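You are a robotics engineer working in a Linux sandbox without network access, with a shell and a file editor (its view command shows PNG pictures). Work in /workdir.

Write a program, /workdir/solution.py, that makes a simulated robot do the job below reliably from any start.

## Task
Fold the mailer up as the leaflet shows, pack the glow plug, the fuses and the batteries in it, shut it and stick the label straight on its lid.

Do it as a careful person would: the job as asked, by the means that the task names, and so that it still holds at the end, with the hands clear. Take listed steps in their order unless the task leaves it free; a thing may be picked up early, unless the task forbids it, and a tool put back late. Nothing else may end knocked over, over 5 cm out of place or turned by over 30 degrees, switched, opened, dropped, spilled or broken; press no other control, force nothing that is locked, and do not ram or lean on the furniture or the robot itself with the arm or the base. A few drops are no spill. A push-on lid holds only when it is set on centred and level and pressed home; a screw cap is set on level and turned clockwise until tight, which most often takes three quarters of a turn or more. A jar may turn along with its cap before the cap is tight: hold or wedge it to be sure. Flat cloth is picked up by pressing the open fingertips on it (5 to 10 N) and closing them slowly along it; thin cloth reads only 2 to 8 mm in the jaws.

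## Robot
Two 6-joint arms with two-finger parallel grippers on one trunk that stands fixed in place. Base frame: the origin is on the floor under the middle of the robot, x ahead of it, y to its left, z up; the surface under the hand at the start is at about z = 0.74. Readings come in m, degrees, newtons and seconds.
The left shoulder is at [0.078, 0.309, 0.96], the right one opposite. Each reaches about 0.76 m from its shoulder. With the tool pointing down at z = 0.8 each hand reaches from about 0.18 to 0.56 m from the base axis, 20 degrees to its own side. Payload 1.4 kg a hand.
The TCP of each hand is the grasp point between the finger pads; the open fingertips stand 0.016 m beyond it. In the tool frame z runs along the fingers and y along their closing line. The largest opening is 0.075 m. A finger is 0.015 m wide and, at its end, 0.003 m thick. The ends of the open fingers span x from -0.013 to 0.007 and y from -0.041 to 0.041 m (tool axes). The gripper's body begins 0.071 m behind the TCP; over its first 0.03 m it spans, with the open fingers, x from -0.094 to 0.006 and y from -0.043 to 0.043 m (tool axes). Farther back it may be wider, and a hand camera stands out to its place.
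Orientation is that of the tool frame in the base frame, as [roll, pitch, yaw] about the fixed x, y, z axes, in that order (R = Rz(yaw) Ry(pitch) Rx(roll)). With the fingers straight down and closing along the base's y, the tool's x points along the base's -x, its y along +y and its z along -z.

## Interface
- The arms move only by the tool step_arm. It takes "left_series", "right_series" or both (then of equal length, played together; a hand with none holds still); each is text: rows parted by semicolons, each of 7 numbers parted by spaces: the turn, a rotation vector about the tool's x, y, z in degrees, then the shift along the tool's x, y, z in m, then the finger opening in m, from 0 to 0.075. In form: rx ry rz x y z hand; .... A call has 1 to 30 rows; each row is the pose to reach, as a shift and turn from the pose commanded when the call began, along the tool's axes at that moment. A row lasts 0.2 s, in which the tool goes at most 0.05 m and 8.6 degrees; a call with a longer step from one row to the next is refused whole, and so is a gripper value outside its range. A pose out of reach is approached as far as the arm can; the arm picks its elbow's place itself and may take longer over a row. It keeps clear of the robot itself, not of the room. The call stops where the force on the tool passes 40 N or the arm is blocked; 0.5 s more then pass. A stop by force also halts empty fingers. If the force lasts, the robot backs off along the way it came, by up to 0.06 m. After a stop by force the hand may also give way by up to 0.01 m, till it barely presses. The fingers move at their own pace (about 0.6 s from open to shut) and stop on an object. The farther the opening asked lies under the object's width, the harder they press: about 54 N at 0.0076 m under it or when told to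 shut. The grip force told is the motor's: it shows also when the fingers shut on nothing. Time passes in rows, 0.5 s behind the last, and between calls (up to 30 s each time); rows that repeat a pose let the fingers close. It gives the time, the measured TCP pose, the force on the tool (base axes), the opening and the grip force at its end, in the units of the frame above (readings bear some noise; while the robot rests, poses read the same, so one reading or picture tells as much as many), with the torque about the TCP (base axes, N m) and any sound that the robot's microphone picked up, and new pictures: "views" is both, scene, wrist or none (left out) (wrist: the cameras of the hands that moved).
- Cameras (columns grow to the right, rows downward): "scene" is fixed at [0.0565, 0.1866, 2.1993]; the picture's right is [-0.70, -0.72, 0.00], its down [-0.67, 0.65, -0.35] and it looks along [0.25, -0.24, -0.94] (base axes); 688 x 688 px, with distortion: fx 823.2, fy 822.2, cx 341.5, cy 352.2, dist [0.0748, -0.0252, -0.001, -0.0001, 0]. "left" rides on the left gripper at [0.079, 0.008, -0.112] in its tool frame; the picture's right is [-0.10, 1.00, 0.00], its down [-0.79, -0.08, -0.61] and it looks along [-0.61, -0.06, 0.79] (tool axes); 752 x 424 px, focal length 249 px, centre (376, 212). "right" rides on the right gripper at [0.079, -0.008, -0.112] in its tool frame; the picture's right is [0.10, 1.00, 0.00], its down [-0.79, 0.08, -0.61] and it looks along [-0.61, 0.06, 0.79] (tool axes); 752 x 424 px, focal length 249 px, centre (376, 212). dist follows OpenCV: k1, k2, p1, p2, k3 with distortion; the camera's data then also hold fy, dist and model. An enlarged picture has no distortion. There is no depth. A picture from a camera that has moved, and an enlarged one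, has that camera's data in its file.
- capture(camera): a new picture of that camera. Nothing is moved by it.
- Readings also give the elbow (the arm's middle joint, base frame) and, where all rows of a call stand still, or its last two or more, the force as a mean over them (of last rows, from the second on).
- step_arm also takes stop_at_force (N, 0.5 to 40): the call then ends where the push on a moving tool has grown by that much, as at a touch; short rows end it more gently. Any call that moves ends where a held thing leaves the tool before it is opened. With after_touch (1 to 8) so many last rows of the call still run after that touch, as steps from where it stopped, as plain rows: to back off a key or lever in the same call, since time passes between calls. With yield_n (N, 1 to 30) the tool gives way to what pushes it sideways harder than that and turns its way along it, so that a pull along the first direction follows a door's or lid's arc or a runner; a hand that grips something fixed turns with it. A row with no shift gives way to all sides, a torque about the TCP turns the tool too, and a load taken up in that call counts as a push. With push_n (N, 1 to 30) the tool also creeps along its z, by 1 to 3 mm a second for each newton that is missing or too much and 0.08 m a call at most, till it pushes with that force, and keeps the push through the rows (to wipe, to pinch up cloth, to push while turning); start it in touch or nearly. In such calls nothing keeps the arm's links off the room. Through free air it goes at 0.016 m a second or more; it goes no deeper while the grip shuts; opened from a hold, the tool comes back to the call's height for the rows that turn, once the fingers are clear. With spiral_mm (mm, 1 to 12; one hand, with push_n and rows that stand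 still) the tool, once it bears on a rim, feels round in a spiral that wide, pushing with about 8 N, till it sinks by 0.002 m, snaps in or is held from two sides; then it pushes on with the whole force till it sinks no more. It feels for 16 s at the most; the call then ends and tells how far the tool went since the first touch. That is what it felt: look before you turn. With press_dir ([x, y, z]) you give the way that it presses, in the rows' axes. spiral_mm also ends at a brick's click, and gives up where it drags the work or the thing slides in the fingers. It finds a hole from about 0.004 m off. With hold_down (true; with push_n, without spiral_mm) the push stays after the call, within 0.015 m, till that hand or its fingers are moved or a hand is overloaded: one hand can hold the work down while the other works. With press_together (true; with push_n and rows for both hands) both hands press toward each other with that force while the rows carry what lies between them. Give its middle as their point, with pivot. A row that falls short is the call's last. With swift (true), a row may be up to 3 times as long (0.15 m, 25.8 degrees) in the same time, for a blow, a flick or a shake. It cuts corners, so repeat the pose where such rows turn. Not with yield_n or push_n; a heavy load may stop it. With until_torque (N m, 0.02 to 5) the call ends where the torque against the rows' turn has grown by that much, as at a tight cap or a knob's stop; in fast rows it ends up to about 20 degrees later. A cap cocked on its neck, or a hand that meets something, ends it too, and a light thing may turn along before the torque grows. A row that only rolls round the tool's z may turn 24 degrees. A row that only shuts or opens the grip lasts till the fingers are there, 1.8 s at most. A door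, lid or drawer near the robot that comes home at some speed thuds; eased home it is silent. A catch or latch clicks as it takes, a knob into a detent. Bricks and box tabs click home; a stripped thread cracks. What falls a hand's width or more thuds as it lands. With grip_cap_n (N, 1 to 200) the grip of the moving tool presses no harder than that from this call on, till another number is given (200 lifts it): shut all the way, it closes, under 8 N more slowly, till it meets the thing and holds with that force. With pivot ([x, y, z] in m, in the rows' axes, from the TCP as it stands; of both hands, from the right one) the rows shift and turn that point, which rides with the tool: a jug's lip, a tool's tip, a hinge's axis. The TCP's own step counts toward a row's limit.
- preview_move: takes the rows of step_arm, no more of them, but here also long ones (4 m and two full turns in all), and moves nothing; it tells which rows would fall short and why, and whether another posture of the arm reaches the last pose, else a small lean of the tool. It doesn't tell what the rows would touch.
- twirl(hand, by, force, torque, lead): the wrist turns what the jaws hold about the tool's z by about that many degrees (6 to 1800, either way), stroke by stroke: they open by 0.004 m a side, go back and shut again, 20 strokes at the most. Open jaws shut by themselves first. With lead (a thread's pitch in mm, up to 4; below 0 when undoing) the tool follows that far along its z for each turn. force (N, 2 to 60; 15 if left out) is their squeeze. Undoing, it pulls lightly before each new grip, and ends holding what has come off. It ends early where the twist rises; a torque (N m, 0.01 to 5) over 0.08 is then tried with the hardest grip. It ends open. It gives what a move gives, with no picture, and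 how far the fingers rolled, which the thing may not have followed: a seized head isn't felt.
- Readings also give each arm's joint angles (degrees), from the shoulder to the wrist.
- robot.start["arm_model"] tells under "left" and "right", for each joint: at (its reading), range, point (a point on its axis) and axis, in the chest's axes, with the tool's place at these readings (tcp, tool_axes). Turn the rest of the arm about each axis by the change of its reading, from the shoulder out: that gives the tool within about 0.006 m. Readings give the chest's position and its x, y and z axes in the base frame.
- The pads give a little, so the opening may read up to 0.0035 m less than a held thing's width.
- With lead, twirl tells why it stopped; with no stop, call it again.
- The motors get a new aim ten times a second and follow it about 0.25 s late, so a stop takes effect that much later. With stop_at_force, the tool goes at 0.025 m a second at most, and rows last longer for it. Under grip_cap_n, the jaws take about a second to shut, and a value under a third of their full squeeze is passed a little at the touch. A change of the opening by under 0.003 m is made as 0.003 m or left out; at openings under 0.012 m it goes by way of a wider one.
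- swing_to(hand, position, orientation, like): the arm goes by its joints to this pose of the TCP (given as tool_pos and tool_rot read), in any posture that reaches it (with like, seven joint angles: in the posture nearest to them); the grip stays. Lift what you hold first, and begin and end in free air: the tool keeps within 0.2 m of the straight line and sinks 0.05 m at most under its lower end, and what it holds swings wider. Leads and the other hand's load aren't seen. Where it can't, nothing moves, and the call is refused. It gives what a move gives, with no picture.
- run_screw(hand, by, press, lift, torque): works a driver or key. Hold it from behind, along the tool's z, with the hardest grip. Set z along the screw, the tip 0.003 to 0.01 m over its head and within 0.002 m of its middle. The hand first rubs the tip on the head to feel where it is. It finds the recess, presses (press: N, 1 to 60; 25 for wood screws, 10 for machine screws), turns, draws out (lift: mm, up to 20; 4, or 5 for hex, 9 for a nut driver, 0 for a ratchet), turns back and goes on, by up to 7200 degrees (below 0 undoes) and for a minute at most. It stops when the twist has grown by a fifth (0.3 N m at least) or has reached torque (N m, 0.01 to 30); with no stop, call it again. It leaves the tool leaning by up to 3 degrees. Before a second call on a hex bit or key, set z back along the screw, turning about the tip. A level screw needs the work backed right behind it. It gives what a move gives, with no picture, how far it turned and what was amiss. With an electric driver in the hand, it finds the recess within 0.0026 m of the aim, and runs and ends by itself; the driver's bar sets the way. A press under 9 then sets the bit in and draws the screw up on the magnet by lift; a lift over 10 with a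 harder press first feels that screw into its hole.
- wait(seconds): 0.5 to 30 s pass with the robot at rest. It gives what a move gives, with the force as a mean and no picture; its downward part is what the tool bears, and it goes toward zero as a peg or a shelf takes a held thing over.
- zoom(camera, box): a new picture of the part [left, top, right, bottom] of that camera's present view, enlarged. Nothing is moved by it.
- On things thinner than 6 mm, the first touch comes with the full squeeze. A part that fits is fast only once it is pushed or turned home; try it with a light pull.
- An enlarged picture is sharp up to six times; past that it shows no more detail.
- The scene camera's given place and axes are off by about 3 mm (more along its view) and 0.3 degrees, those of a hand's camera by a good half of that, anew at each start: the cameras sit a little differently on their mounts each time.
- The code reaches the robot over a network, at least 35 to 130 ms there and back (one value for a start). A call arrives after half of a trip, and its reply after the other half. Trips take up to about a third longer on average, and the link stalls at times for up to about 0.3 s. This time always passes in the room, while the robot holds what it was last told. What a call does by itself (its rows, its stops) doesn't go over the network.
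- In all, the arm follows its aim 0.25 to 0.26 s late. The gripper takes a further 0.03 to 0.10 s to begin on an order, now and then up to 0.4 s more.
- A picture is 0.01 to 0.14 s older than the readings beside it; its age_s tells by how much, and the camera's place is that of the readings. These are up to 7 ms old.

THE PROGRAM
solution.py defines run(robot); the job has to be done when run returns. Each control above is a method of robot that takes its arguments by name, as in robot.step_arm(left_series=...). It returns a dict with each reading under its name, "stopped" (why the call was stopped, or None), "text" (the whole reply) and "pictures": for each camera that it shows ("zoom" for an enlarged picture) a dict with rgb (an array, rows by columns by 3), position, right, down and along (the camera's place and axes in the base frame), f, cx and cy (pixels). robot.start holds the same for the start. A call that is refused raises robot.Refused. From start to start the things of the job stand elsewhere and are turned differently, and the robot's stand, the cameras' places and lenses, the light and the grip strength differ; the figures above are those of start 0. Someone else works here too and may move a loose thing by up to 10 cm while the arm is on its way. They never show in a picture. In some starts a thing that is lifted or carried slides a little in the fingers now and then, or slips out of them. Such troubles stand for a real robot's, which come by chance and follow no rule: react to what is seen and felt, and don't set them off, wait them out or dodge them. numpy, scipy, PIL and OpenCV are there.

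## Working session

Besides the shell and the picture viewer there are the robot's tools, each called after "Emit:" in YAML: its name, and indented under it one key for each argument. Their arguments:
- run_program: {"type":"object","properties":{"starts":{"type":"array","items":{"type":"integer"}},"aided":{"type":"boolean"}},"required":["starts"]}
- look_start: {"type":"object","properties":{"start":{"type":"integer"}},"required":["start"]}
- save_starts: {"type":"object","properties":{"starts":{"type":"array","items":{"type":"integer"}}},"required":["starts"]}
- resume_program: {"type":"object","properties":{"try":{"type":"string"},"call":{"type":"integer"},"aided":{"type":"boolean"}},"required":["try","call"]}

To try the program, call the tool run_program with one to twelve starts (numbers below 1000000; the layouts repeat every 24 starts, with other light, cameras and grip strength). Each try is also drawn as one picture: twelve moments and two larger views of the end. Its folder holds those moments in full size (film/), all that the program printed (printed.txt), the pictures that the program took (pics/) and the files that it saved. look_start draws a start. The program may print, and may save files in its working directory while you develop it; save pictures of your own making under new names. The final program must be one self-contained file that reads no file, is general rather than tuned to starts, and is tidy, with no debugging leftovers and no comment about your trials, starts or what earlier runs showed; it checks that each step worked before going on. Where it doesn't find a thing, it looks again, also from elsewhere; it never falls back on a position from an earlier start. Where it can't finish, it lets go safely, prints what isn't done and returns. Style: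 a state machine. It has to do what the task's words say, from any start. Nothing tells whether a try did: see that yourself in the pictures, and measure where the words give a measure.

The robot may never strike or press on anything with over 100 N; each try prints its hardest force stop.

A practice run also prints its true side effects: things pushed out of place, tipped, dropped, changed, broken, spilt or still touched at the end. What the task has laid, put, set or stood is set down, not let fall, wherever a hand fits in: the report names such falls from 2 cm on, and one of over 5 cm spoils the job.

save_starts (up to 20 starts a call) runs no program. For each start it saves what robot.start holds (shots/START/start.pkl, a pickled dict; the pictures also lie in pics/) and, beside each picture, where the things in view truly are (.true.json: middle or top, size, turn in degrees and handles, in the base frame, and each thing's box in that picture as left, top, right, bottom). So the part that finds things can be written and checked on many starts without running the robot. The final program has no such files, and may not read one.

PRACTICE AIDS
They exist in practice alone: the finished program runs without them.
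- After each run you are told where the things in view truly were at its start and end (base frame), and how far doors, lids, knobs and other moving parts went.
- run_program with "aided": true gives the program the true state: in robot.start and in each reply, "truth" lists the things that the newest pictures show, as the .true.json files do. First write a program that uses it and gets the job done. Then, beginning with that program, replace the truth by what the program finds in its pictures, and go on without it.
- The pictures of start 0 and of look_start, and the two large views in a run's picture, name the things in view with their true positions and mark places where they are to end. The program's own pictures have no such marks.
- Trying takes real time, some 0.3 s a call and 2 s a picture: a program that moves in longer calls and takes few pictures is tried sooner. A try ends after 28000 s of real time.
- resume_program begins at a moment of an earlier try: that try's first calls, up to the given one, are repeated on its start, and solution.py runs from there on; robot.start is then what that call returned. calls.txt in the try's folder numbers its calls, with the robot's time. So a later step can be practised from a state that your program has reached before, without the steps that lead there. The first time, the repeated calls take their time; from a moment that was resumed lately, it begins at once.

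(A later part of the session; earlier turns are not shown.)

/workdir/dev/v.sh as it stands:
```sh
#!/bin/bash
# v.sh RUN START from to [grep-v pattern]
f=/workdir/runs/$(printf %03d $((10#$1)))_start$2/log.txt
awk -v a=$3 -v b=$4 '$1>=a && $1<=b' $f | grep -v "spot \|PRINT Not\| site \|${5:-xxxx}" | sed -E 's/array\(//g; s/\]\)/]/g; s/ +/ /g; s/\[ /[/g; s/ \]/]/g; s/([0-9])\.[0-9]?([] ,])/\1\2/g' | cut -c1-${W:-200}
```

Emit:
run_program:
  starts: [24,26,51,28,30,55,32,59]
  aided: true

```text
start 24: the program ran to its end; ended at 783 s after 500 calls; force stops 0; side effects: none; picture: runs/075_start24/film.png
truly, at the start (base frame, m): mailer middle [0.489, -0.136, 0.741], turned -125.0 degrees; glow plug middle [0.439, 0.194, 0.749], turned -45.0 degrees; mailer inside top [0.493, -0.139, 0.743], turned -125.0 degrees; fuses middle [0.422, 0.079, 0.748], turned 117.0 degrees; batteries middle [0.548, 0.236, 0.748], turned -57.0 degrees; label middle [0.449, -0.469, 0.815], turned -60.0 degrees; mailer right front ear middle [0.355, -0.182, 0.741], turned to -0.0 degrees (shut 90.0, open 0.0); mailer right wall top middle [0.401, -0.263, 0.741], turned to 0.0 degrees (shut 90.0, open 0.0); mailer right inner wall middle [0.382, -0.289, 0.741], turned to 0.0 degrees (shut 90.0, open 0.0); mailer right outer wall middle [0.419, -0.237, 0.741], turned to -0.0 degrees (shut 90.0, open 0.0); mailer front wall middle [0.42, -0.087, 0.741], turned to 0.0 degrees (shut 90.0, open 0.0); mailer right back ear middle [0.493, -0.279, 0.741], turned to 0.0 degrees (shut 90.0, open 0.0); mailer back wall middle [0.56, -0.185, 0.741], turned to -0.0 degrees (shut 90.0, open 0.0); mailer left front ear middle [0.486, 0.006, 0.741], turned to -0.0 degrees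 (shut 90.0, open 0.0); label feeder middle [0.484, -0.448, 0.777], turned -60.0 degrees; mailer left outer wall middle [0.56, -0.036, 0.741], turned to -0.0 degrees (shut 90.0, open 0.0)
truly, at the end (base frame, m): mailer middle [0.377, -0.234, 0.741], turned -101.0 degrees; glow plug middle [0.461, 0.393, 0.749], turned -44.0 degrees; mailer inside top [0.381, -0.235, 0.743], turned -101.0 degrees; fuses middle [0.365, 0.325, 0.748], turned 118.0 degrees; batteries middle [0.566, 0.302, 0.748], turned -58.0 degrees; label middle [0.449, -0.469, 0.815], turned -60.0 degrees; mailer right lid wing middle [0.416, -0.347, 0.855], turned to 0.0 degrees (shut 90.0, open 0.0); mailer right wall top middle [0.359, -0.322, 0.799], turned to 93.7 degrees (shut 90.0, open 0.0); mailer right front ear middle [0.327, -0.316, 0.77], turned to 89.5 degrees (shut 90.0, open 0.0); mailer right outer wall middle [0.358, -0.325, 0.771], turned to 89.5 degrees (shut 90.0, open 0.0); mailer right inner wall middle [0.36, -0.318, 0.771], turned to 85.6 degrees (shut 90.0, open 0.0); mailer right back ear middle [0.391, -0.329, 0.77], turned to 89.5 degrees (shut 90.0, open 0.0); mailer tuck flap middle [0.436, -0.246, 0.934], turned to 10.5 degrees (shut 90.0, open 0.0); mailer lid middle [0.437, -0.246, 0.854], turned to -0.8 degrees (shut 90.0, open 0.0); mailer front wall middle [0.32, -0.222, 0.77], turned to 87.8 degrees (shut 90.0, open 0.0); label feeder middle [0.484, -0.448, 0.777], turned -60.0 degrees
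truly, parts that move: mailer right front ear turns from 90 (shut) to 0 (open) degrees: -0 at the start, -7.4 to 156.6 on the way, 89.5 at the end; mailer right wall top turns from 90 (shut) to 0 (open) degrees: 0 at the start, 0 to 99.3 on the way, 93.7 at the end; mailer right inner wall turns from 90 (shut) to 0 (open) degrees: 0 at the start, 0 to 103.8 on the way, 85.6 at the end; mailer right outer wall turns from 90 (shut) to 0 (open) degrees: -0 at the start, -0 to 90.5 on the way, 89.5 at the end; mailer front wall turns from 90 (shut) to 0 (open) degrees: 0 at the start, 0 to 138.4 on the way, 87.8 at the end; mailer right back ear turns from 90 (shut) to 0 (open) degrees: 0 at the start, 0 to 137.5 on the way, 89.5 at the end; mailer back wall turns from 90 (shut) to 0 (open) degrees: -0 at the start, -0 to 134.1 on the way, 88.1 at the end; mailer left front ear turns from 90 (shut) to 0 (open) degrees: -0 at the start, -7.4 to 155.5 on the way, 78.3 at the end

start 26: the program ran to its end; ended at 293 s after 187 calls; force stops 0; side effects: none; picture: runs/075_start26/film.png
truly, at the start (base frame, m): mailer middle [0.394, -0.058, 0.741], turned 161.0 degrees; glow plug middle [0.403, 0.253, 0.749], turned 15.0 degrees; mailer inside top [0.393, -0.062, 0.743], turned 161.0 degrees; fuses middle [0.613, 0.18, 0.748], turned -26.0 degrees; batteries middle [0.492, 0.097, 0.748], turned 112.0 degrees; label middle [0.308, -0.466, 0.815], turned -89.0 degrees; mailer lid middle [0.338, -0.218, 0.741], turned to -0.0 degrees (shut 90.0, open 0.0); mailer back wall middle [0.366, -0.139, 0.741], turned to -0.0 degrees (shut 90.0, open 0.0); mailer left lid wing middle [0.435, -0.253, 0.741], turned to 0.0 degrees (shut 90.0, open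 0.0); mailer left back ear middle [0.474, -0.176, 0.741], turned to 0.0 degrees (shut 90.0, open 0.0); mailer tuck flap middle [0.311, -0.294, 0.741], turned to -0.0 degrees (shut 90.0, open 0.0); mailer right lid wing middle [0.24, -0.185, 0.741], turned to 0.0 degrees (shut 90.0, open 0.0); mailer right back ear middle [0.258, -0.1, 0.741], turned to 0.0 degrees (shut 90.0, open 0.0); mailer left outer wall middle [0.51, -0.099, 0.741], turned to -0.0 degrees (shut 90.0, open 0.0); mailer left wall top middle [0.54, -0.11, 0.741], turned to 0.0 degrees (shut 90.0, open 0.0); mailer right outer wall middle [0.278, -0.018, 0.741], turned to -0.0 degrees (shut 90.0, open 0.0)
truly, at the end (base frame, m): mailer middle [0.398, 0.046, 0.741], turned 175.0 degrees; glow plug middle [0.403, 0.253, 0.749], turned 15.0 degrees; mailer inside top [0.398, 0.042, 0.743], turned 175.0 degrees; fuses middle [0.613, 0.18, 0.748], turned -26.0 degrees; batteries middle [0.566, 0.293, 0.748], turned 114.0 degrees; label middle [0.308, -0.466, 0.815], turned -89.0 degrees; mailer tuck flap middle [0.376, -0.203, 0.745], turned to 7.4 degrees (shut 90.0, open 0.0); mailer right lid wing middle [0.28, -0.115, 0.742], turned to 0.1 degrees (shut 90.0, open 0.0); mailer lid middle [0.383, -0.123, 0.742], turned to -0.0 degrees (shut 90.0, open 0.0); label feeder middle [0.349, -0.465, 0.777], turned -89.0 degrees; mailer right front ear middle [0.291, 0.14, 0.746], turned to 0.2 degrees (shut 90.0, open 0.0); mailer left lid wing middle [0.486, -0.133, 0.742], turned to 0.1 degrees (shut 90.0, open 0.0); mailer right back ear middle [0.276, -0.028, 0.742], turned to 0.0 degrees (shut 90.0, open 0.0); mailer back wall middle [0.39, -0.039, 0.742], turned to 0.0 degrees (shut 90.0, open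 0.0); mailer front wall middle [0.405, 0.13, 0.746], turned to 8.7 degrees (shut 90.0, open 0.0); mailer left back ear middle [0.505, -0.048, 0.742], turned to 0.1 degrees (shut 90.0, open 0.0)
truly, parts that move: mailer lid turns from 90 (shut) to 0 (open) degrees: -0 at the start, -0 to -0 on the way, -0 at the end; mailer back wall turns from 90 (shut) to 0 (open) degrees: -0 at the start, -0 to -0 on the way, 0 at the end; mailer left lid wing turns from 90 (shut) to 0 (open) degrees: 0 at the start, 0 to 0.1 on the way, 0.1 at the end; mailer left back ear turns from 90 (shut) to 0 (open) degrees: 0 at the start, 0 to 0.1 on the way, 0.1 at the end; mailer tuck flap turns from 90 (shut) to 0 (open) degrees: -0 at the start, -0 to 7.4 on the way, 7.4 at the end; mailer right lid wing turns from 90 (shut) to 0 (open) degrees: 0 at the start, 0 to 0.1 on the way, 0.1 at the end; mailer right back ear turns from 90 (shut) to 0 (open) degrees: 0 at the start, 0 to 0 on the way, 0 at the end; mailer left outer wall turns from 90 (shut) to 0 (open) degrees: -0 at the start, -0 to -0 on the way, 0 at the end

start 51: the program ran to its end; ended at 182 s after 167 calls; force stops 0; side effects: none; picture: runs/075_start51/film.png
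truly, at the start (base frame, m): mailer middle [0.463, 0.122, 0.741], turned -92.0 degrees; glow plug middle [0.383, 0.494, 0.749], turned -162.0 degrees; mailer inside top [0.467, 0.122, 0.743], turned -92.0 degrees; fuses middle [0.605, 0.341, 0.748], turned -20.0 degrees; batteries middle [0.557, 0.425, 0.748], turned 69.0 degrees; label middle [0.534, -0.277, 0.815], turned -101.0 degrees; mailer right front ear middle [0.375, 0.01, 0.741], turned to -0.0 degrees (shut 90.0, open 0.0); mailer front wall middle [0.377, 0.125, 0.741], turned to 0.0 degrees (shut 90.0, open 0.0); mailer right outer wall middle [0.459, 0.0, 0.741], turned to -0.0 degrees (shut 90.0, open 0.0); mailer right wall top middle [0.458, -0.032, 0.741], turned to 0.0 degrees (shut 90.0, open 0.0); mailer right inner wall middle [0.457, -0.064, 0.741], turned to 0.0 degrees (shut 90.0, open 0.0); mailer left front ear middle [0.382, 0.24, 0.741], turned to -0.0 degrees (shut 90.0, open 0.0); mailer right back ear middle [0.543, 0.005, 0.741], turned to 0.0 degrees (shut 90.0, open 0.0); mailer left inner wall middle [0.468, 0.309, 0.741], turned to 0.0 degrees (shut 90.0, open 0.0); mailer left wall top middle [0.467, 0.277, 0.741], turned to 0.0 degrees (shut 90.0, open 0.0); mailer left outer wall middle [0.466, 0.245, 0.741], turned to -0.0 degrees (shut 90.0, open 0.0)
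truly, at the end (base frame, m): mailer middle [0.421, 0.108, 0.742], turned -114.0 degrees; glow plug middle [0.383, 0.494, 0.749], turned -162.0 degrees; mailer inside top [0.424, 0.106, 0.743], turned -114.0 degrees; fuses middle [0.605, 0.341, 0.748], turned -20.0 degrees; batteries middle [0.557, 0.425, 0.748], turned 69.0 degrees; label middle [0.534, -0.277, 0.815], turned -101.0 degrees; mailer right inner wall middle [0.343, -0.062, 0.742], turned to 0.0 degrees (shut 90.0, open 0.0); mailer right wall top middle [0.357, -0.033, 0.742], turned to -0.0 degrees (shut 90.0, open 0.0); mailer left front ear middle [0.391, 0.247, 0.742], turned to 0.0 degrees (shut 90.0, open 0.0); mailer right outer wall middle [0.37, -0.004, 0.742], turned to 0.0 degrees (shut 90.0, open 0.0); mailer right back ear middle [0.45, -0.032, 0.742], turned to 0.0 degrees (shut 90.0, open 0.0); mailer right front ear middle [0.296, 0.038, 0.742], turned to 0.0 degrees (shut 90.0, open 0.0); mailer left inner wall middle [0.498, 0.278, 0.741], turned to 0.1 degrees (shut 90.0, open 0.0); mailer left wall top middle [0.485, 0.249, 0.742], turned to -0.1 degrees (shut 90.0, open 0.0); mailer left outer wall middle [0.471, 0.219, 0.742], turned to 0.0 degrees (shut 90.0, open 0.0); label feeder middle [0.574, -0.285, 0.777], turned -101.0 degrees
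truly, parts that move: mailer right front ear turns from 90 (shut) to 0 (open) degrees: -0 at the start, -0 to -0 on the way, 0 at the end; mailer front wall turns from 90 (shut) to 0 (open) degrees: 0 at the start, 0 to 0 on the way, 0 at the end; mailer right outer wall turns from 90 (shut) to 0 (open) degrees: -0 at the start, -0 to -0 on the way, 0 at the end; mailer right wall top turns from 90 (shut) to 0 (open) degrees: 0 at the start, -0.1 to 0 on the way, -0 at the end; mailer right inner wall turns from 90 (shut) to 0 (open) degrees: 0 at the start, 0 to 0.1 on the way, 0 at the end; mailer left front ear turns from 90 (shut) to 0 (open) degrees: -0 at the start, -0 to -0 on the way, 0 at the end; mailer right back ear turns from 90 (shut) to 0 (open) degrees: 0 at the start, 0 to 0 on the way, 0 at the end; mailer left inner wall turns from 90 (shut) to 0 (open) degrees: 0 at the start, 0 to 0.1 on the way, 0.1 at the end

start 28: the program ran to its end; ended at 481 s after 324 calls; force stops 0; side effects: none; picture: runs/075_start28/film.png
truly, at the start (base frame, m): mailer middle [0.427, 0.033, 0.741], turned -82.0 degrees; glow plug middle [0.591, 0.281, 0.749], turned -61.0 degrees; mailer inside top [0.431, 0.033, 0.743], turned -82.0 degrees; fuses middle [0.608, 0.382, 0.748], turned -158.0 degrees; batteries middle [0.464, 0.356, 0.748], turned -18.0 degrees; label middle [0.554, -0.31, 0.815], turned -119.0 degrees; label feeder middle [0.59, -0.33, 0.777], turned -119.0 degrees; mailer right inner wall middle [0.452, -0.152, 0.741], turned to 0.0 degrees (shut 90.0, open 0.0); mailer right front ear middle [0.359, -0.092, 0.741], turned to -0.0 degrees (shut 90.0, open 0.0); mailer right wall top middle [0.448, -0.121, 0.741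], turned to 0.0 degrees (shut 90.0, open 0.0); mailer right outer wall middle [0.444, -0.089, 0.741], turned to -0.0 degrees (shut 90.0, open 0.0); mailer left inner wall middle [0.401, 0.218, 0.741], turned to 0.0 degrees (shut 90.0, open 0.0)
truly, at the end (base frame, m): mailer middle [0.437, 0.088, 0.741], turned -92.0 degrees; glow plug middle [0.488, 0.458, 0.749], turned -60.0 degrees; mailer inside top [0.441, 0.088, 0.743], turned -92.0 degrees; fuses middle [0.608, 0.382, 0.748], turned -158.0 degrees; batteries middle [0.391, 0.426, 0.748], turned -16.0 degrees; label middle [0.554, -0.31, 0.815], turned -119.0 degrees; mailer left front ear middle [0.374, 0.205, 0.767], turned to -4.3 degrees (shut 90.0, open 0.0); mailer right inner wall middle [0.432, -0.099, 0.742], turned to 0.1 degrees (shut 90.0, open 0.0); mailer left inner wall middle [0.442, 0.274, 0.742], turned to 0.1 degrees (shut 90.0, open 0.0); mailer right wall top middle [0.432, -0.067, 0.742], turned to -0.1 degrees (shut 90.0, open 0.0); mailer left wall top middle [0.442, 0.243, 0.742], turned to -0.0 degrees (shut 90.0, open 0.0); mailer right front ear middle [0.393, -0.002, 0.776], turned to 87.2 degrees (shut 90.0, open 0.0); mailer left outer wall middle [0.441, 0.21, 0.742], turned to 0.0 degrees (shut 90.0, open 0.0); mailer right outer wall middle [0.433, -0.035, 0.742], turned to 0.5 degrees (shut 90.0, open 0.0); mailer right back ear middle [0.484, -0.007, 0.778], turned to 81.2 degrees (shut 90.0, open 0.0); mailer left back ear middle [0.511, 0.201, 0.765], turned to -0.4 degrees (shut 90.0, open 0.0)
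truly, parts that move: mailer right inner wall turns from 90 (shut) to 0 (open) degrees: 0 at the start, 0 to 0.1 on the way, 0.1 at the end; mailer right front ear turns from 90 (shut) to 0 (open) degrees: -0 at the start, -17.2 to 152.4 on the way, 87.2 at the end; mailer right wall top turns from 90 (shut) to 0 (open) degrees: 0 at the start, -0.1 to 0 on the way, -0.1 at the end; mailer right outer wall turns from 90 (shut) to 0 (open) degrees: -0 at the start, -0 to 0.5 on the way, 0.5 at the end; mailer left inner wall turns from 90 (shut) to 0 (open) degrees: 0 at the start, 0 to 0.1 on the way, 0.1 at the end; mailer right back ear turns from 90 (shut) to 0 (open) degrees: 0 at the start, -0.4 to 144.1 on the way, 81.2 at the end; mailer front wall turns from 90 (shut) to 0 (open) degrees: -0 at the start, -0 to 142.6 on the way, 71.8 at the end; mailer right lid wing turns from 90 (shut) to 0 (open) degrees: 0 at the start, 0 to 0.1 on the way, 0.1 at the end

start 30: the program ran to its end; ended at 761 s after 563 calls; force stops 1, the hardest at 40 N; side effects: none; picture: runs/075_start30/film.png
truly, at the start (base frame, m): mailer middle [0.42, 0.133, 0.741], turned -82.0 degrees; glow plug middle [0.54, 0.469, 0.749], turned 23.0 degrees; mailer inside top [0.424, 0.134, 0.743], turned -82.0 degrees; fuses middle [0.516, 0.375, 0.748], turned -113.0 degrees; batteries middle [0.414, 0.4, 0.748], turned -17.0 degrees; label middle [0.397, -0.261, 0.815], turned -102.0 degrees; mailer right front ear middle [0.352, 0.008, 0.741], turned to -0.0 degrees (shut 90.0, open 0.0); mailer front wall middle [0.336, 0.122, 0.741], turned to 0.0 degrees (shut 90.0, open 0.0); mailer right outer wall middle [0.437, 0.012, 0.741], turned to -0.0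 degrees (shut 90.0, open 0.0); mailer right wall top middle [0.441, -0.02, 0.741], turned to 0.0 degrees (shut 90.0, open 0.0); mailer right inner wall middle [0.446, -0.052, 0.741], turned to 0.0 degrees (shut 90.0, open 0.0); mailer right back ear middle [0.519, 0.031, 0.741], turned to 0.0 degrees (shut 90.0, open 0.0); mailer left front ear middle [0.321, 0.235, 0.741], turned to -0.0 degrees (shut 90.0, open 0.0); label feeder middle [0.438, -0.27, 0.777], turned -102.0 degrees; mailer back wall middle [0.505, 0.145, 0.741], turned to -0.0 degrees (shut 90.0, open 0.0); mailer left outer wall middle [0.403, 0.255, 0.741], turned to -0.0 degrees (shut 90.0, open 0.0)
truly, at the end (base frame, m): mailer middle [0.449, 0.267, 0.741], turned -100.0 degrees; glow plug middle [0.55, 0.553, 0.749], turned -31.0 degrees; mailer inside top [0.453, 0.266, 0.743], turned -100.0 degrees; fuses middle [0.508, 0.528, 0.748], turned -116.0 degrees; batteries middle [0.377, 0.519, 0.748], turned -18.0 degrees; label middle [0.397, -0.261, 0.815], turned -102.0 degrees; mailer left inner wall middle [0.48, 0.451, 0.742], turned to -0.1 degrees (shut 90.0, open 0.0); mailer left lid wing middle [0.523, 0.359, 0.855], turned to 1.3 degrees (shut 90.0, open 0.0); mailer left wall top middle [0.475, 0.42, 0.742], turned to 0.0 degrees (shut 90.0, open 0.0); mailer left outer wall middle [0.469, 0.388, 0.742], turned to 0.2 degrees (shut 90.0, open 0.0); mailer left back ear middle [0.497, 0.355, 0.77], turned to 77.7 degrees (shut 90.0, open 0.0); mailer left front ear middle [0.432, 0.366, 0.77], turned to 79.8 degrees (shut 90.0, open 0.0); mailer lid middle [0.506, 0.257, 0.854], turned to 1.2 degrees (shut 90.0, open 0.0); mailer back wall middle [0.505, 0.257, 0.771], turned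 to 88.7 degrees (shut 90.0, open 0.0); mailer front wall middle [0.392, 0.277, 0.77], turned to 87.9 degrees (shut 90.0, open 0.0); mailer tuck flap middle [0.501, 0.258, 0.934], turned to 11.4 degrees (shut 90.0, open 0.0)
truly, parts that move: mailer right front ear turns from 90 (shut) to 0 (open) degrees: -0 at the start, -9.4 to 154 on the way, 89.5 at the end; mailer front wall turns from 90 (shut) to 0 (open) degrees: 0 at the start, 0 to 139.4 on the way, 87.9 at the end; mailer right outer wall turns from 90 (shut) to 0 (open) degrees: -0 at the start, -0 to 90.5 on the way, 89.6 at the end; mailer right wall top turns from 90 (shut) to 0 (open) degrees: 0 at the start, -0.1 to 98.8 on the way, 81.6 at the end; mailer right inner wall turns from 90 (shut) to 0 (open) degrees: 0 at the start, -1.3 to 108.5 on the way, 97.6 at the end; mailer right back ear turns from 90 (shut) to 0 (open) degrees: 0 at the start, -0.8 to 139.9 on the way, 89.5 at the end; mailer left front ear turns from 90 (shut) to 0 (open) degrees: -0 at the start, -9.4 to 148.9 on the way, 79.8 at the end; mailer back wall turns from 90 (shut) to 0 (open) degrees: -0 at the start, -0.2 to 134.6 on the way, 88.7 at the end

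start 55: the program ran to its end; ended at 149 s after 152 calls; force stops 0; side effects: order mailer on the floor; picture: runs/075_start55/film.png
truly, at the start (base frame, m): mailer middle [0.54, 0.047, 0.741], turned 91.0 degrees; glow plug middle [0.742, 0.394, 0.749], turned 34.0 degrees; mailer inside top [0.536, 0.047, 0.743], turned 91.0 degrees; fuses middle [0.532, 0.533, 0.748], turned -133.0 degrees; batteries middle [0.464, 0.328, 0.748], turned -53.0 degrees; label middle [0.489, -0.276, 0.815], turned -121.0 degrees; mailer tuck flap middle [0.291, 0.043, 0.741], turned to -0.0 degrees (shut 90.0, open 0.0); mailer left lid wing middle [0.372, -0.059, 0.741], turned to 0.0 degrees (shut 90.0, open 0.0); mailer lid middle [0.371, 0.045, 0.741], turned to -0.0 degrees (shut 90.0, open 0.0); mailer right lid wing middle [0.368, 0.148, 0.741], turned to 0.0 degrees (shut 90.0, open 0.0); mailer right back ear middle [0.454, 0.161, 0.741], turned to 0.0 degrees (shut 90.0, open 0.0); mailer left back ear middle [0.458, -0.069, 0.741], turned to 0.0 degrees (shut 90.0, open 0.0); mailer back wall middle [0.455, 0.046, 0.741], turned to -0.0 degrees (shut 90.0, open 0.0); mailer right inner wall middle [0.537, 0.234, 0.741], turned to 0.0 degrees (shut 90.0, open 0.0); mailer right wall top middle [0.538, 0.202, 0.741], turned to 0.0 degrees (shut 90.0, open 0.0); mailer right outer wall middle [0.538, 0.17, 0.741], turned to -0.0 degrees (shut 90.0, open 0.0)
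truly, at the end (base frame, m): mailer middle [0.383, 0.145, 0.023], turned 171.0 degrees; glow plug middle [0.742, 0.394, 0.749], turned 34.0 degrees; mailer inside top [0.383, 0.141, 0.025], turned 171.0 degrees; fuses middle [0.532, 0.533, 0.748], turned -133.0 degrees; batteries middle [0.528, 0.409, 0.748], turned -55.0 degrees; label middle [0.489, -0.276, 0.815], turned -121.0 degrees; label feeder middle [0.524, -0.297, 0.777], turned -121.0 degrees
truly, parts that move: mailer tuck flap turns from 90 (shut) to 0 (open) degrees: -0 at the start, -0 to -0 on the way, -0 at the end; mailer left lid wing turns from 90 (shut) to 0 (open) degrees: 0 at the start, 0 to 2.9 on the way, 2.9 at the end; mailer lid turns from 90 (shut) to 0 (open) degrees: -0 at the start, -12.6 to -0 on the way, -6.7 at the end; mailer right lid wing turns from 90 (shut) to 0 (open) degrees: 0 at the start, 0 to 0.1 on the way, 0.1 at the end; mailer right back ear turns from 90 (shut) to 0 (open) degrees: 0 at the start, 0 to 1.3 on the way, 1.3 at the end; mailer left back ear turns from 90 (shut) to 0 (open) degrees: 0 at the start, 0 to 0.1 on the way, 0.1 at the end; mailer back wall turns from 90 (shut) to 0 (open) degrees: -0 at the start, -3.7 to -0 on the way, -0.4 at the end; mailer right inner wall turns from 90 (shut) to 0 (open) degrees: 0 at the start, 0 to 3.6 on the way, 0.4 at the end

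start 32: the program ran to its end; ended at 1003 s after 771 calls; force stops 0; side effects: none; picture: runs/075_start32/film.png
truly, at the start (base frame, m): mailer middle [0.489, 0.07, 0.741], turned -57.0 degrees; glow plug middle [0.306, 0.317, 0.749], turned 172.0 degrees; mailer inside top [0.493, 0.072, 0.743], turned -57.0 degrees; fuses middle [0.286, 0.387, 0.748], turned 160.0 degrees; batteries middle [0.539, 0.416, 0.748], turned 125.0 degrees; label middle [0.512, -0.274, 0.815], turned -52.0 degrees; mailer left inner wall middle [0.387, 0.226, 0.741], turned to 0.0 degrees (shut 90.0, open 0.0); mailer left wall top middle [0.405, 0.199, 0.741], turned to 0.0 degrees (shut 90.0, open 0.0); mailer left outer wall middle [0.422, 0.172, 0.741], turned to -0.0 degrees (shut 90.0, open 0.0); mailer left front ear middle [0.356, 0.12, 0.741], turned to -0.0 degrees (shut 90.0, open 0.0); mailer left back ear middle [0.497, 0.212, 0.741], turned to 0.0 degrees (shut 90.0, open 0.0); label feeder middle [0.544, -0.249, 0.777], turned -52.0 degrees; mailer left lid wing middle [0.576, 0.249, 0.741], turned to 0.0 degrees (shut 90.0, open 0.0); mailer front wall middle [0.418, 0.023, 0.741], turned to 0.0 degrees (shut 90.0, open 0.0); mailer back wall middle [0.561, 0.116, 0.741], turned to -0.0 degrees (shut 90.0, open 0.0); mailer right front ear middle [0.482, -0.073, 0.741], turned to -0.0 degrees (shut 90.0, open 0.0)
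truly, at the end (base frame, m): mailer middle [0.417, 0.007, 0.741], turned -89.0 degrees; glow plug middle [0.388, 0.009, 0.752], turned 86.0 degrees; mailer inside top [0.421, 0.007, 0.743], turned -89.0 degrees; fuses middle [0.291, 0.504, 0.748], turned 179.0 degrees; batteries middle [0.539, 0.416, 0.748], turned 125.0 degrees; label middle [0.512, -0.274, 0.815], turned -52.0 degrees; mailer left lid wing middle [0.474, 0.111, 0.855], turned to -0.2 degrees (shut 90.0, open 0.0); mailer left wall top middle [0.416, 0.097, 0.8], turned to 79.8 degrees (shut 90.0, open 0.0); mailer right lid wing middle [0.476, -0.096, 0.855], turned to 0.1 degrees (shut 90.0, open 0.0); mailer right wall top middle [0.418, -0.083, 0.799], turned to 93.7 degrees (shut 90.0, open 0.0); mailer right front ear middle [0.386, -0.083, 0.769], turned to 89.5 degrees (shut 90.0, open 0.0); mailer left outer wall middle [0.416, 0.101, 0.771], turned to 89.6 degrees (shut 90.0, open 0.0); mailer left inner wall middle [0.416, 0.093, 0.772], turned to 99.3 degrees (shut 90.0, open 0.0); mailer right outer wall middle [0.418, -0.086, 0.771], turned to 89.5 degrees (shut 90.0, open 0.0); label feeder middle [0.544, -0.249, 0.777], turned -52.0 degrees; mailer right inner wall middle [0.418, -0.079, 0.771], turned to 85.6 degrees (shut 90.0, open 0.0)
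truly, parts that move: mailer left inner wall turns from 90 (shut) to 0 (open) degrees: 0 at the start, -0.4 to 104.7 on the way, 99.3 at the end; mailer left wall top turns from 90 (shut) to 0 (open) degrees: 0 at the start, 0 to 99.1 on the way, 79.8 at the end; mailer left outer wall turns from 90 (shut) to 0 (open) degrees: -0 at the start, -0 to 90.4 on the way, 89.6 at the end; mailer left front ear turns from 90 (shut) to 0 (open) degrees: -0 at the start, -13.4 to 153.4 on the way, 89.5 at the end; mailer left back ear turns from 90 (shut) to 0 (open) degrees: 0 at the start, -0.6 to 145.1 on the way, 89.5 at the end; mailer left lid wing turns from 90 (shut) to 0 (open) degrees: 0 at the start, -0.2 to 0.1 on the way, -0.2 at the end; mailer front wall turns from 90 (shut) to 0 (open) degrees: 0 at the start, 0 to 141.2 on the way, 90.2 at the end; mailer back wall turns from 90 (shut) to 0 (open) degrees: -0 at the start, -0.3 to 134.5 on the way, 89.6 at the end

start 59: the program ran to its end; ended at 358 s after 239 calls; force stops 0; side effects: none; picture: runs/075_start59/film.png
truly, at the start (base frame, m): mailer middle [0.456, 0.106, 0.741], turned -151.0 degrees; glow plug middle [0.379, 0.293, 0.749], turned 85.0 degrees; mailer inside top [0.458, 0.103, 0.743], turned -151.0 degrees; fuses middle [0.295, 0.378, 0.748], turned 121.0 degrees; batteries middle [0.543, 0.336, 0.748], turned 151.0 degrees; label middle [0.394, -0.347, 0.815], turned -105.0 degrees; mailer right inner wall middle [0.293, 0.016, 0.741], turned to 0.0 degrees (shut 90.0, open 0.0); mailer right wall top middle [0.321, 0.032, 0.741], turned to 0.0 degrees (shut 90.0, open 0.0); mailer right outer wall middle [0.349, 0.047, 0.741], turned to -0.0 degrees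 (shut 90.0, open 0.0); mailer right back ear middle [0.396, -0.023, 0.741], turned to 0.0 degrees (shut 90.0, open 0.0); mailer right front ear middle [0.315, 0.125, 0.741], turned to -0.0 degrees (shut 90.0, open 0.0); mailer front wall middle [0.415, 0.181, 0.741], turned to 0.0 degrees (shut 90.0, open 0.0); mailer right lid wing middle [0.448, -0.093, 0.741], turned to 0.0 degrees (shut 90.0, open 0.0); mailer left front ear middle [0.516, 0.235, 0.741], turned to -0.0 degrees (shut 90.0, open 0.0); mailer back wall middle [0.498, 0.031, 0.741], turned to -0.0 degrees (shut 90.0, open 0.0); mailer lid middle [0.538, -0.042, 0.741], turned to -0.0 degrees (shut 90.0, open 0.0)
truly, at the end (base frame, m): mailer middle [0.424, -0.052, 0.741], turned -6.0 degrees; glow plug middle [0.386, 0.458, 0.749], turned 86.0 degrees; mailer inside top [0.425, -0.048, 0.743], turned -6.0 degrees; fuses middle [0.295, 0.378, 0.748], turned 121.0 degrees; batteries middle [0.543, 0.336, 0.748], turned 151.0 degrees; label middle [0.394, -0.347, 0.815], turned -105.0 degrees; label feeder middle [0.433, -0.357, 0.777], turned -105.0 degrees; mailer left lid wing middle [0.338, 0.127, 0.742], turned to 0.1 degrees (shut 90.0, open 0.0); mailer tuck flap middle [0.448, 0.196, 0.745], turned to 8.1 degrees (shut 90.0, open 0.0); mailer lid middle [0.441, 0.116, 0.742], turned to -0.0 degrees (shut 90.0, open 0.0); mailer left back ear middle [0.318, 0.043, 0.742], turned to 0.0 degrees (shut 90.0, open 0.0); mailer left front ear middle [0.302, -0.125, 0.745], turned to 0.1 degrees (shut 90.0, open 0.0); mailer front wall middle [0.416, -0.137, 0.745], turned to 7.2 degrees (shut 90.0, open 0.0); mailer back wall middle [0.433, 0.033, 0.742], turned to 0.0 degrees (shut 90.0, open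 0.0); mailer right lid wing middle [0.544, 0.107, 0.742], turned to 0.1 degrees (shut 90.0, open 0.0); mailer left outer wall middle [0.302, -0.04, 0.742], turned to 0.0 degrees (shut 90.0, open 0.0)
truly, parts that move: mailer right inner wall turns from 90 (shut) to 0 (open) degrees: 0 at the start, 0 to 0 on the way, 0 at the end; mailer right wall top turns from 90 (shut) to 0 (open) degrees: 0 at the start, 0 to 0 on the way, -0 at the end; mailer right outer wall turns from 90 (shut) to 0 (open) degrees: -0 at the start, -0 to 0.1 on the way, 0.1 at the end; mailer right back ear turns from 90 (shut) to 0 (open) degrees: 0 at the start, 0 to 0.1 on the way, 0.1 at the end; mailer right front ear turns from 90 (shut) to 0 (open) degrees: -0 at the start, -0 to -0 on the way, 0 at the end; mailer front wall turns from 90 (shut) to 0 (open) degrees: 0 at the start, 0 to 7.2 on the way, 7.2 at the end; mailer right lid wing turns from 90 (shut) to 0 (open) degrees: 0 at the start, 0 to 0.1 on the way, 0.1 at the end; mailer left front ear turns from 90 (shut) to 0 (open) degrees: -0 at the start, -0 to 0.1 on the way, 0.1 at the end
```

```bash
cd /workdir; for s in 55 51; do echo "== $s"; W=210 dev/v.sh 75 $s 0 400 "see.* ok \|^ *[0-9.]* *!" | head -42; done
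```

```text
== 55
 5 -- survey > lay_plan | @535,45,91 @540,47,91 t0 c8
 5 drag batteries [457 327] [519 412] [132]
 15 landed ([-0, -0, -0], [-1 , 0, 13])
 18 hauling lag [7] l [368 -1 18] aim [364 4 17] F [-4 6 9] | @540,47,91 t0
 19 hauling lag [7] l [368 -1 19] aim [361 9 17] F [-0 -2 8] | @540,47,91 t0
 20 dragged [532 414 6] 19.4
 23 -- move_carton | @535,45,91 @540,47,91 t0 c20
 23 move [534 45] 90 -> [405 140] 180.0
 26 tracks ('left', [0, 0], [534, 45], [445 , 100], 6, 152, 22)
 35 landed ([-0, -1 , 0], [-3, 1 , 12])
 38 hauling lag [3] l [56 86 5] aim [56 89 5] F [-2 -5 9] | @466,96,94 t0
 38 hauled [465 91 90] @466,96,94 t0
 40 -- move_mailer | @461,95,94 @466,96,94 t0 c34
 40 move [461 95] 93 -> [405 140] 180.0
 40 tracks ('left', [186, -0], [448, 280], [304, 243], 9, -88, 22) ('right', [0, 168], [293, 83], [338, -5], 9, -121, 22)
 54 landed ([-2, 2, -2], [-2, 0, 15]) ([-4, -2, -9], [0, 0, 8])
 58 hauling lag [74, 51] l [160 219 -18] aim [158 145 4] F [0 -2 -2] r [-128 164 -23] aim [-92 129 5] F [4 3 0] | li=-7 Lwi=3 @384,95,110 t52
 58 hauled [415 117 137] @384,95,110 t52
 60 TEXT heard: thud
 60 see7 lr FAIL 38/175 d0,0,0
 60 TROUBLE move_mailer the mailer is not to be seen
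 60 -- move_mailer > recover | @415,117,137 c49
 73 see8 lr FAIL 52/480 d0,0,0
 73 TROUBLE recover the mailer is not to be seen
 73 -- recover > recover | @415,117,137 c60
 81 see9 lr FAIL 55/476 d0,0,0
 81 TROUBLE recover the mailer is not to be seen
 81 -- recover > recover | @415,117,137 c71
 90 see10 lr FAIL 47/482 d0,0,0
 90 TROUBLE recover the mailer is not to be seen
 90 -- recover > recover | @415,117,137 c82
 98 see11 lr FAIL 49/481 d0,0,0
 98 TROUBLE recover the mailer is not to be seen
 98 -- recover > recover | @415,117,137 c93
107 see12 lr FAIL 50/484 d0,0,0
107 TROUBLE recover the mailer is not to be seen
107 -- recover > recover | @415,117,137 c104
115 see13 lr FAIL 48/497 d0,0,0
115 TROUBLE recover the mailer is not to be seen
115 -- recover > recover | @415,117,137 c115
124 see14 lr FAIL 56/500 d0,0,0
124 TROUBLE recover the mailer is not to be seen
== 51
 4 -- survey > lay_plan | @457,120,-92 @463,122,-92 t0 c5
 4 move [456 120] -91 -> [405 120] -180.0
 9 tracks ('left', [0, 0], [456, 120], [365 , 81], 6, 156, 22)
 18 landed ([-1, -1, 1], [-2, 0, 13])
 20 hauling lag [7] l [42 -83 7] aim [41 -90 5] F [-1 5 10] | @397,94,-90 t0
 22 hauling lag [3] l [44 -90 7] aim [40 -97 5] F [-1 4 11] | @393,92,-90 t0
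 22 hauled [385 88 -91] @393,92,-90 t0
 24 -- move_mailer | @386,90,-91 @392,92,-90 t0 c20
 24 move [386 90] -90 -> [405 120] 180.0
 24 tracks ('left', [-186, 0], [388, 276], [427, 280], 3, 176, 22) ('right', [186, 0], [384, -95], [346, -83], 3, -148, 22)
 36 landed ([-5, 2 , 0], [-0, -0, 12]) ([-3, -0, -0], [-0, -1, 14])
 38 hauling lag [2, 6] l [-188 37 5] aim [-190 39 5] F [-0 -7 9] r [174 -31 6] aim [173 -37 5] F [0 6 9] | @396,97,-98 t0
 39 hauling lag [4, 3] l [-189 42 5] aim [-192 40 5] F [0 -5 7] r [171 -38 6] aim [173 -43 5] F [1 5 9] | @396,98,-99 t0
 39 hauled [391 96 -101] @396,98,-99 t0
 41 -- move_mailer | @391,96,-100 @396,98,-100 t0 c36
 41 move [390 95] -100 -> [405 120] 180.0
 41 tracks ('left', [-186, 0], [423, 278], [479, 272], 4, 177, 22) ('right', [0, 0], [390, 95], [394, 107], 4, -130, 22)
 54 landed ([1, 1, 0], [-1, -0, 13]) ([-4, -1 , 0], [0, 0 , 17])
 56 hauling lag [16, 5] l [-189 40 5] aim [-189 56 5] F [-0 -10 14] r [-7 2 5] aim [-11 1 5] F [6 -3 11] | @407,102,-105 t0
 57 hauling lag [1, 4] l [-189 55 5] aim [-190 72 5] F [-0 -10 14] r [-10 5 5] aim [-16 0 5] F [6 -2 12] | @411,103,-107 t0
 57 hauled [399 102 -111] @411,103,-107 t0
 60 -- move_mailer | @407,100,-108 @411,103,-107 t0 c51
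 60 move [406 100] -108 -> [405 120] 180.0
 60 tracks ('left', [-186, 0], [464, 277], [483, 274], 2, 177, 22) ('right', [186, -0], [348, -76], [332, -65], 2, -142, 22)
 72 landed ([1, 1, 0], [-0, -1, 15]) ([-5, -4, -1], [-0, 0, 12])
 73 hauling lag [2, 5] l [-187 18 5] aim [-189 19 5] F [1 -6 11] r [184 -22 5] aim [180 -19 5] F [-0 4 4] | @413,105,-111 t0
 75 hauling lag [2, 6] l [-189 21 5] aim [-191 20 5] F [2 -6 10] r [184 -23 4] aim [176 -15 5] F [3 0 10] | @414,105,-112 t0
 76 hauled [408 103 -112] @414,105,-112 t0
 78 -- move_mailer | @408,102,-112 @414,105,-112 t0 c67
 78 move [408 101] -112 -> [405 120] 180.0
 78 TROUBLE move_mailer the mailer is out of reach
 88 -- recover | @411,104,-112 @414,105,-112 t0 c77
 88 move [410 103] -111 -> [405 120] 180.0
 88 tracks ('left', [-186, 0], [479, 276], [498, 272], 2, 177, 22) ('right', [0, 0], [410, 103], [412, 107], 2, -131, 22)
101 landed ([1, -1, 0], [-2, 0, 12]) ([-1, 0, -0], [-0, 1, 15])
103 hauling lag [9, 3] l [-186 9 5] aim [-189 18 5] F [2 -9 12] r [-2 -1 5] aim [-4 0 5] F [6 -1 11] | @417,106,-113 t0
104 hauling lag [2, 3] l [-189 20 5] aim [-191 27 5] F [2 -9 12] r [-3 3 5] aim [-5 2 5] F [6 -3 9] | @420,107,-114 t0
104 hauled [415 104 -115] @420,107,-114 t0
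106 -- move_mailer | @417,105,-115 @421,108,-114 t0 c92
106 move [416 105] -114 -> [405 120] 180.0
106 TROUBLE move_mailer the mailer is out of reach
116 -- recover | @417,106,-114 @421,108,-114 t0 c102
```

```bash
cd /workdir; for s in 26 59 28; do echo "== $s"; W=170 dev/v.sh 75 $s 0 600 "see.* ok \|^ *[0-9.]* *!\|hauling\|landed\|tracks\|hauled\|dragged\| move \[\|recover" | awk '!s[substr($0,5,45)]++' | tail -22; done
```

```text
== 26
198 -- raise_walls | @395,39,174 @398,47,175 t0 c137
207 hold l [2 -34 4] aim [0 -35 5] F [1 -5 19] | fr=9 fl=7 @398,47,175 t0
210 touch back [0 3 1] F [-2 3 1]
213 stroke 61/60 off 2 push 1 out 0 r [54 124 203] aim [52 129 202] F [3 1 -1] | fr=9 @398,47,175 t0
216 stroke 100/100 off 4 push 0 out 0 r [56 -17 199] aim [52 -17 200] F [3 3 -1] | fr=9 @398,47,175 t0
218 stroke 131/131 off 6 push 0 out 0 r [57 -108 130] aim [52 -109 132] F [3 3 0] | fr=9 @398,47,175 t0
221 dwell r [55 -111 132] aim [52 -109 132] F [2 3 0] | fr=9 @398,47,175 t0
226 -- raise_walls | @394,38,174 @398,46,175 t0 c152
235 hold l [-0 -34 4] aim [0 -35 5] F [2 -5 19] | fr=9 fl=7 @398,46,175 t0
238 touch back [0 3 2] F [-1 4 3]
241 stroke 61/60 off 3 push 1 out 0 r [54 124 202] aim [52 129 202] F [3 0 -0] | fr=9 @398,46,175 t0
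244 stroke 100/100 off 4 push 0 out 0 r [56 -18 200] aim [52 -17 199] F [2 2 -1] | fr=9 @398,46,175 t0
249 dwell r [55 -110 131] aim [52 -109 131] F [2 2 0] | fr=9 @398,46,175 t0
254 -- raise_walls | @395,38,174 @398,46,175 t0 c167
263 hold l [0 -35 4] aim [0 -35 5] F [2 -5 18] | fr=9 fl=7 @398,46,175 t0
266 touch back [2 3 2] F [-1 4 3]
269 stroke 61/60 off 2 push 1 out 0 r [53 123 203] aim [52 128 202] F [2 0 -1] | fr=9 @398,46,175 t0
272 stroke 100/100 off 5 push 0 out -0 r [57 -17 198] aim [52 -18 199] F [3 2 -1] | fr=9 @398,46,175 t0
274 stroke 131/131 off 5 push 0 out 0 r [56 -108 130] aim [52 -110 131] F [2 4 -0] | fr=9 @398,46,175 t0
277 dwell r [54 -111 131] aim [52 -110 131] F [3 4 -0] | fr=9 @398,46,175 t0
282 -- raise_walls | @394,37,174 @398,46,175 t0 c182
282 PRINT Stopped: bending the back to 131 degrees: it does not succeed
== 59
273 hold r [-3 -35 4] aim [-0 -35 5] F [-1 -5 18] | fr=7 fl=8 @424,-53,-6 t0
276 touch back [1 4 1] F [1 1 0]
280 stroke 62/60 off 4 push 1 out 0 l [-53 119 201] aim [-52 123 203] F [-2 0 -1] | fr=7 @424,-53,-6 t0
282 stroke 101/100 off 6 push 0 out 0 l [-57 -24 201] aim [-52 -22 197] F [-4 2 -1] | fr=7 @424,-53,-6 t0
284 stroke 131/131 off 6 push 0 out -0 l [-57 -109 125] aim [-52 -112 127] F [-3 4 -0] | fr=7 @424,-53,-6 t0
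287 dwell l [-55 -112 126] aim [-52 -112 127] F [-3 4 -0] | fr=7 @424,-53,-6 t0
292 -- raise_walls | @412,-38,-3 @424,-53,-6 t0 c204
301 hold r [-2 -35 4] aim [-0 -35 5] F [-2 -5 18] | fr=7 fl=8 @424,-53,-6 t0
304 touch back [1 6 1] F [3 4 1]
307 stroke 61/60 off 3 push 1 out 0 l [-51 118 202] aim [-52 122 203] F [-2 1 -0] | fr=7 @424,-53,-6 t0
309 stroke 100/100 off 5 push 0 out 0 l [-56 -24 199] aim [-52 -23 196] F [-4 3 -1] | fr=7 @424,-53,-6 t0
311 stroke 131/131 off 8 push 0 out -0 l [-57 -108 121] aim [-52 -113 125] F [-4 4 -0] | fr=7 @424,-53,-6 t0
315 dwell l [-55 -111 123] aim [-52 -113 125] F [-3 3 -0] | fr=7 @424,-53,-6 t0
320 -- raise_walls | @411,-37,-3 @424,-53,-6 t0 c219
329 hold r [-2 -34 4] aim [-0 -35 5] F [-2 -5 18] | fr=7 fl=8 @424,-53,-6 t0
331 touch back [2 4 1] F [0 1 -0]
335 stroke 60/60 off 5 push 1 out 0 l [-54 118 200] aim [-52 122 203] F [-1 1 -1] | fr=7 @424,-52,-6 t0
337 stroke 100/100 off 7 push 0 out 0 l [-57 -28 199] aim [-52 -23 196] F [-3 3 -0] | fr=7 @424,-52,-6 t0
339 stroke 131/131 off 8 push 0 out -0 l [-58 -109 122] aim [-52 -113 125] F [-4 4 -0] | fr=7 @424,-52,-6 t0
343 dwell l [-55 -112 124] aim [-52 -113 125] F [-2 4 -0] | fr=7 @424,-52,-6 t0
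347 -- raise_walls | @412,-38,-3 @424,-52,-6 t0 c234
347 PRINT Stopped: bending the back to 131 degrees: it does not succeed
== 28
331 pinched r [-14 -59 32] aim [-18 -61 32] F [-0 -0 2] w 2 | fr=82 ba=72 RF=-4 LF=-4 @415,-41,-5 t0
338 -- move_mailer | ba=70(71) fl=13 @419,57,-61 @427,43,-62 t0 c230
354 pinched r [16 -58 33] aim [18 -61 32] F [1 -3 1] w 2 | fr=80 ba=70 RF=-4 LF=-4 @432,46,-63 t0
360 -- move_mailer | @429,100,-90 @436,88,-92 t0 c242
370 hold l [-36 -8 5] aim [-35 -2 6] F [-2 -4 18] | fr=80 ba=70 LF=-4 @436,88,-92 t0
373 touch right back ear [0 -1 -3] F [-0 5 -2]
375 stroke 73/60 off 17 push 1 out 0 r [111 22 25] aim [113 40 32] F [-0 2 -2] | fr=80 ba=72 RF=-4 RB=67 LF=-4 @436,88,-92 t0
376 stroke 102/100 off 3 push 0 out -1 r [87 30 34] aim [89 32 36] F [1 -1 -2] | fr=80 ba=66 RF=-4 RB=97 LF=-4 @436,88,-92 t0
378 stroke 121/125 off 5 push 0 out -1 r [76 39 35] aim [73 36 34] F [3 -3 1] | fr=80 ba=62 RF=-4 RB=116 LF=-4 @436,88,-92 t0
379 stroke 152/150 off 4 push 0 out -0 r [59 46 33] aim [61 45 31] F [3 -3 1] | fr=80 ba=60 RF=-4 RB=144 LF=-4 @436,88,-92 t0
383 dwell r [61 46 33] aim [61 45 31] F [2 -3 2] | fr=80 ba=60 RF=-4 RB=143 LF=-4 @436,88,-92 t0
387 -- fold_ears | ba=60(60) RB=82(81) @428,98,-91 @437,88,-92 t0 c258
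396 hold l [-34 -8 5] aim [-35 -2 6] F [-0 -1 18] | fr=80 ba=60 RF=-4 LF=-4 @437,88,-92 t0
398 touch right front ear [0 -0 0] F [1 -3 0]
401 stroke 60/60 off 2 push 1 out 0 r [117 -34 34] aim [117 -34 33] F [3 -4 0] | fr=90 ba=60 RF=49 RB=81 LF=-4 @437,88,-92 t0
402 stroke 102/100 off 3 push 1 out 0 r [87 -26 37] aim [89 -23 35] F [4 -3 0] | fr=85 ba=60 RF=100 RB=81 LF=-4 @437,88,-92 t0
403 stroke 123/125 off 3 push 1 out 0 r [77 -26 37] aim [76 -25 35] F [4 -3 1] | fr=84 ba=60 RF=130 RB=81 LF=-4 @437,88,-92 t0
405 stroke 157/150 off 4 push 1 out 0 r [60 -35 36] aim [63 -31 33] F [1 1 2] | fr=73 ba=60 RF=152 RB=81 LF=-4 @437,88,-92 t0
408 dwell r [59 -34 36] aim [63 -31 33] F [0 0 1] | fr=73 ba=60 RF=152 RB=81 LF=-4 @437,88,-92 t0
413 -- fold_ears | fr=75(72) RF=87(87) @427,98,-91 @437,88,-92 t0 c274
413 TROUBLE fold_ears the left hand cannot reach its place
469 PRINT Stopped: bending the left back ear to 150 degrees: it does not succeed
```

```bash
cd /workdir; grep -h "prise" -A1 runs/075_start*/log.txt | grep -v "^--\|see" | sed -E 's/ +/ /g; s/\[ /[/g' | cut -c1-150 | grep prised | head -24; grep -A8 "^ *413.*-- fold_ears" runs/075_start28/log.txt | cut -c1-220; grep "site" runs/075_start28/log.txt | cut -c1-250
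```

```text
140.8 prised r [35.7 238.9 23. ] aim [34.8 241.3 23.4] F [3.8 2.3 11.8] w 57.8 | fl=9 @430,8,-174 t0
179.5 prised l [34.7 -74. 19.8] aim [34. -74.3 20.5] F [2.9 -4.8 10.2] w 58.3 | fr=5 @425,40,-174 t0
202.0 prised l [35.7 -77.8 14.7] aim [35.6 -77.8 16. ] F [2.7 -4.7 10. ] w 58.1 | fr=6 @425,40,-174 t0
250.2 prised l [38.2 -76.9 16.4] aim [36.6 -77. 17.3] F [2.2 -5.2 10.9] w 58.9 | fr=40 ba=72 @425,42,-174 t0
118.1 prised r [37.3 237.1 22. ] aim [34.5 238.5 22.7] F [1.7 2.6 11.3] w 58.1 | fl=7 @398,47,175 t0
139.6 prised l [34.8 -75.5 24.6] aim [35.4 -76.2 24.1] F [3.3 -3.8 12.1] w 57.7 | fr=9 @398,48,175 t0
124.6 prised l [-32.5 235.5 20.5] aim [-31.2 239.8 21.8] F [-4.2 1.1 13. ] w 58.4 | fl=12 @463,12,-11 t0
197.9 prised r [-37.9 -75.5 24.4] aim [-35.2 -76.2 25. ] F [-3.8 -3.6 11.9] w 58.3 | fr=9 @415,-46,-4 t0
144.8 prised l [-33.4 235.6 20.1] aim [-33. 240.2 22.5] F [-3.1 0.9 10.8] w 58.0 | fl=10 @454,110,-9 t0
269.5 prised r [-37.1 -75.7 21.2] aim [-33.9 -75.9 21.3] F [-3.6 -4.5 11.9] w 56.9 | fr=6 @413,-22,-2 t0
295.1 prised l [-35. 239.1 20.8] aim [-34.5 240.2 20.8] F [-4.3 2. 11.4] w 58.4 | fl=10 @413,-20,-2 t0
315.6 prised r [-38. -77. 20.3] aim [-36.1 -76.8 19.5] F [-3.3 -3.8 11.4] w 58.2 | fr=8 @413,-24,-2 t0
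105.6 prised l [-34.9 236.8 22.1] aim [-34. 239.1 24.3] F [-2.5 2. 11.7] w 58.0 | fl=9 @422,72,-13 t0
145.7 prised l [-33.3 239.2 19.4] aim [-32.4 241.7 20.7] F [-1.5 1.8 11.1] w 58.3 | fl=42 @431,77,-4 t0
202.9 prised r [-35.2 -75.1 24. ] aim [-33.5 -75.6 24.1] F [-2.9 -4.1 10.4] w 58.5 | fr=6 @417,-32,-4 t0
256.1 prised r [-36.9 -75.9 19.4] aim [-35.6 -75.8 20.8] F [-3.4 -4.2 10.9] w 57.8 | fr=10 ba=73 @417,-31,-4 t0
165.6 prised l [-38. 237.2 16.9] aim [-36. 239.8 18.5] F [-3.4 1.7 10.8] w 56.8 | fl=8 @437,-1,-5 t0
207.6 prised r [-37.2 -76. 26.4] aim [-36.4 -77.3 24.6] F [-2.5 -4.9 12.2] w 58.0 | fr=7 @424,-54,-6 t0
413.1 -- fold_ears | fr=75(72) RF=87(87) @427,98,-91 @437,88,-92 t0 c274
413.1 TROUBLE fold_ears the left hand cannot reach its place
423.8   see36 lr ok 496/50 d-1,-1,-0 fr=73() LF=0(-4)
423.8   spot glow plug scene (array([485.3, 460.4,   9.7]), 120)
423.8   spot fuses scene (array([606.4, 384.7,   8.3]), 21)
423.8   spot batteries scene (array([388.5, 426.9,   7.8]), 164)
423.8 -- recover | @426,97,-91 @437,88,-92 t0 c283
423.8 TROUBLE fold_ears the left hand cannot reach its place
434.9   see37 lr ok 463/53 d3,0,0 LF=0(-4)
  4.4 site [405. -40.] 0.0 ['bending the flap to 42 degrees', 'bending the front to 42 degrees', 'bending the back to 131 degrees', 'bending the front to 142 degrees']
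  4.4 site [420. 100.] -90.0 ['bending the right back ear to 150 degrees', 'bending the right front ear to 150 degrees', 'bending the left back ear to 150 degrees', 'bending the left front ear to 150 degrees', 'bending the right outer to 17 degrees',
```

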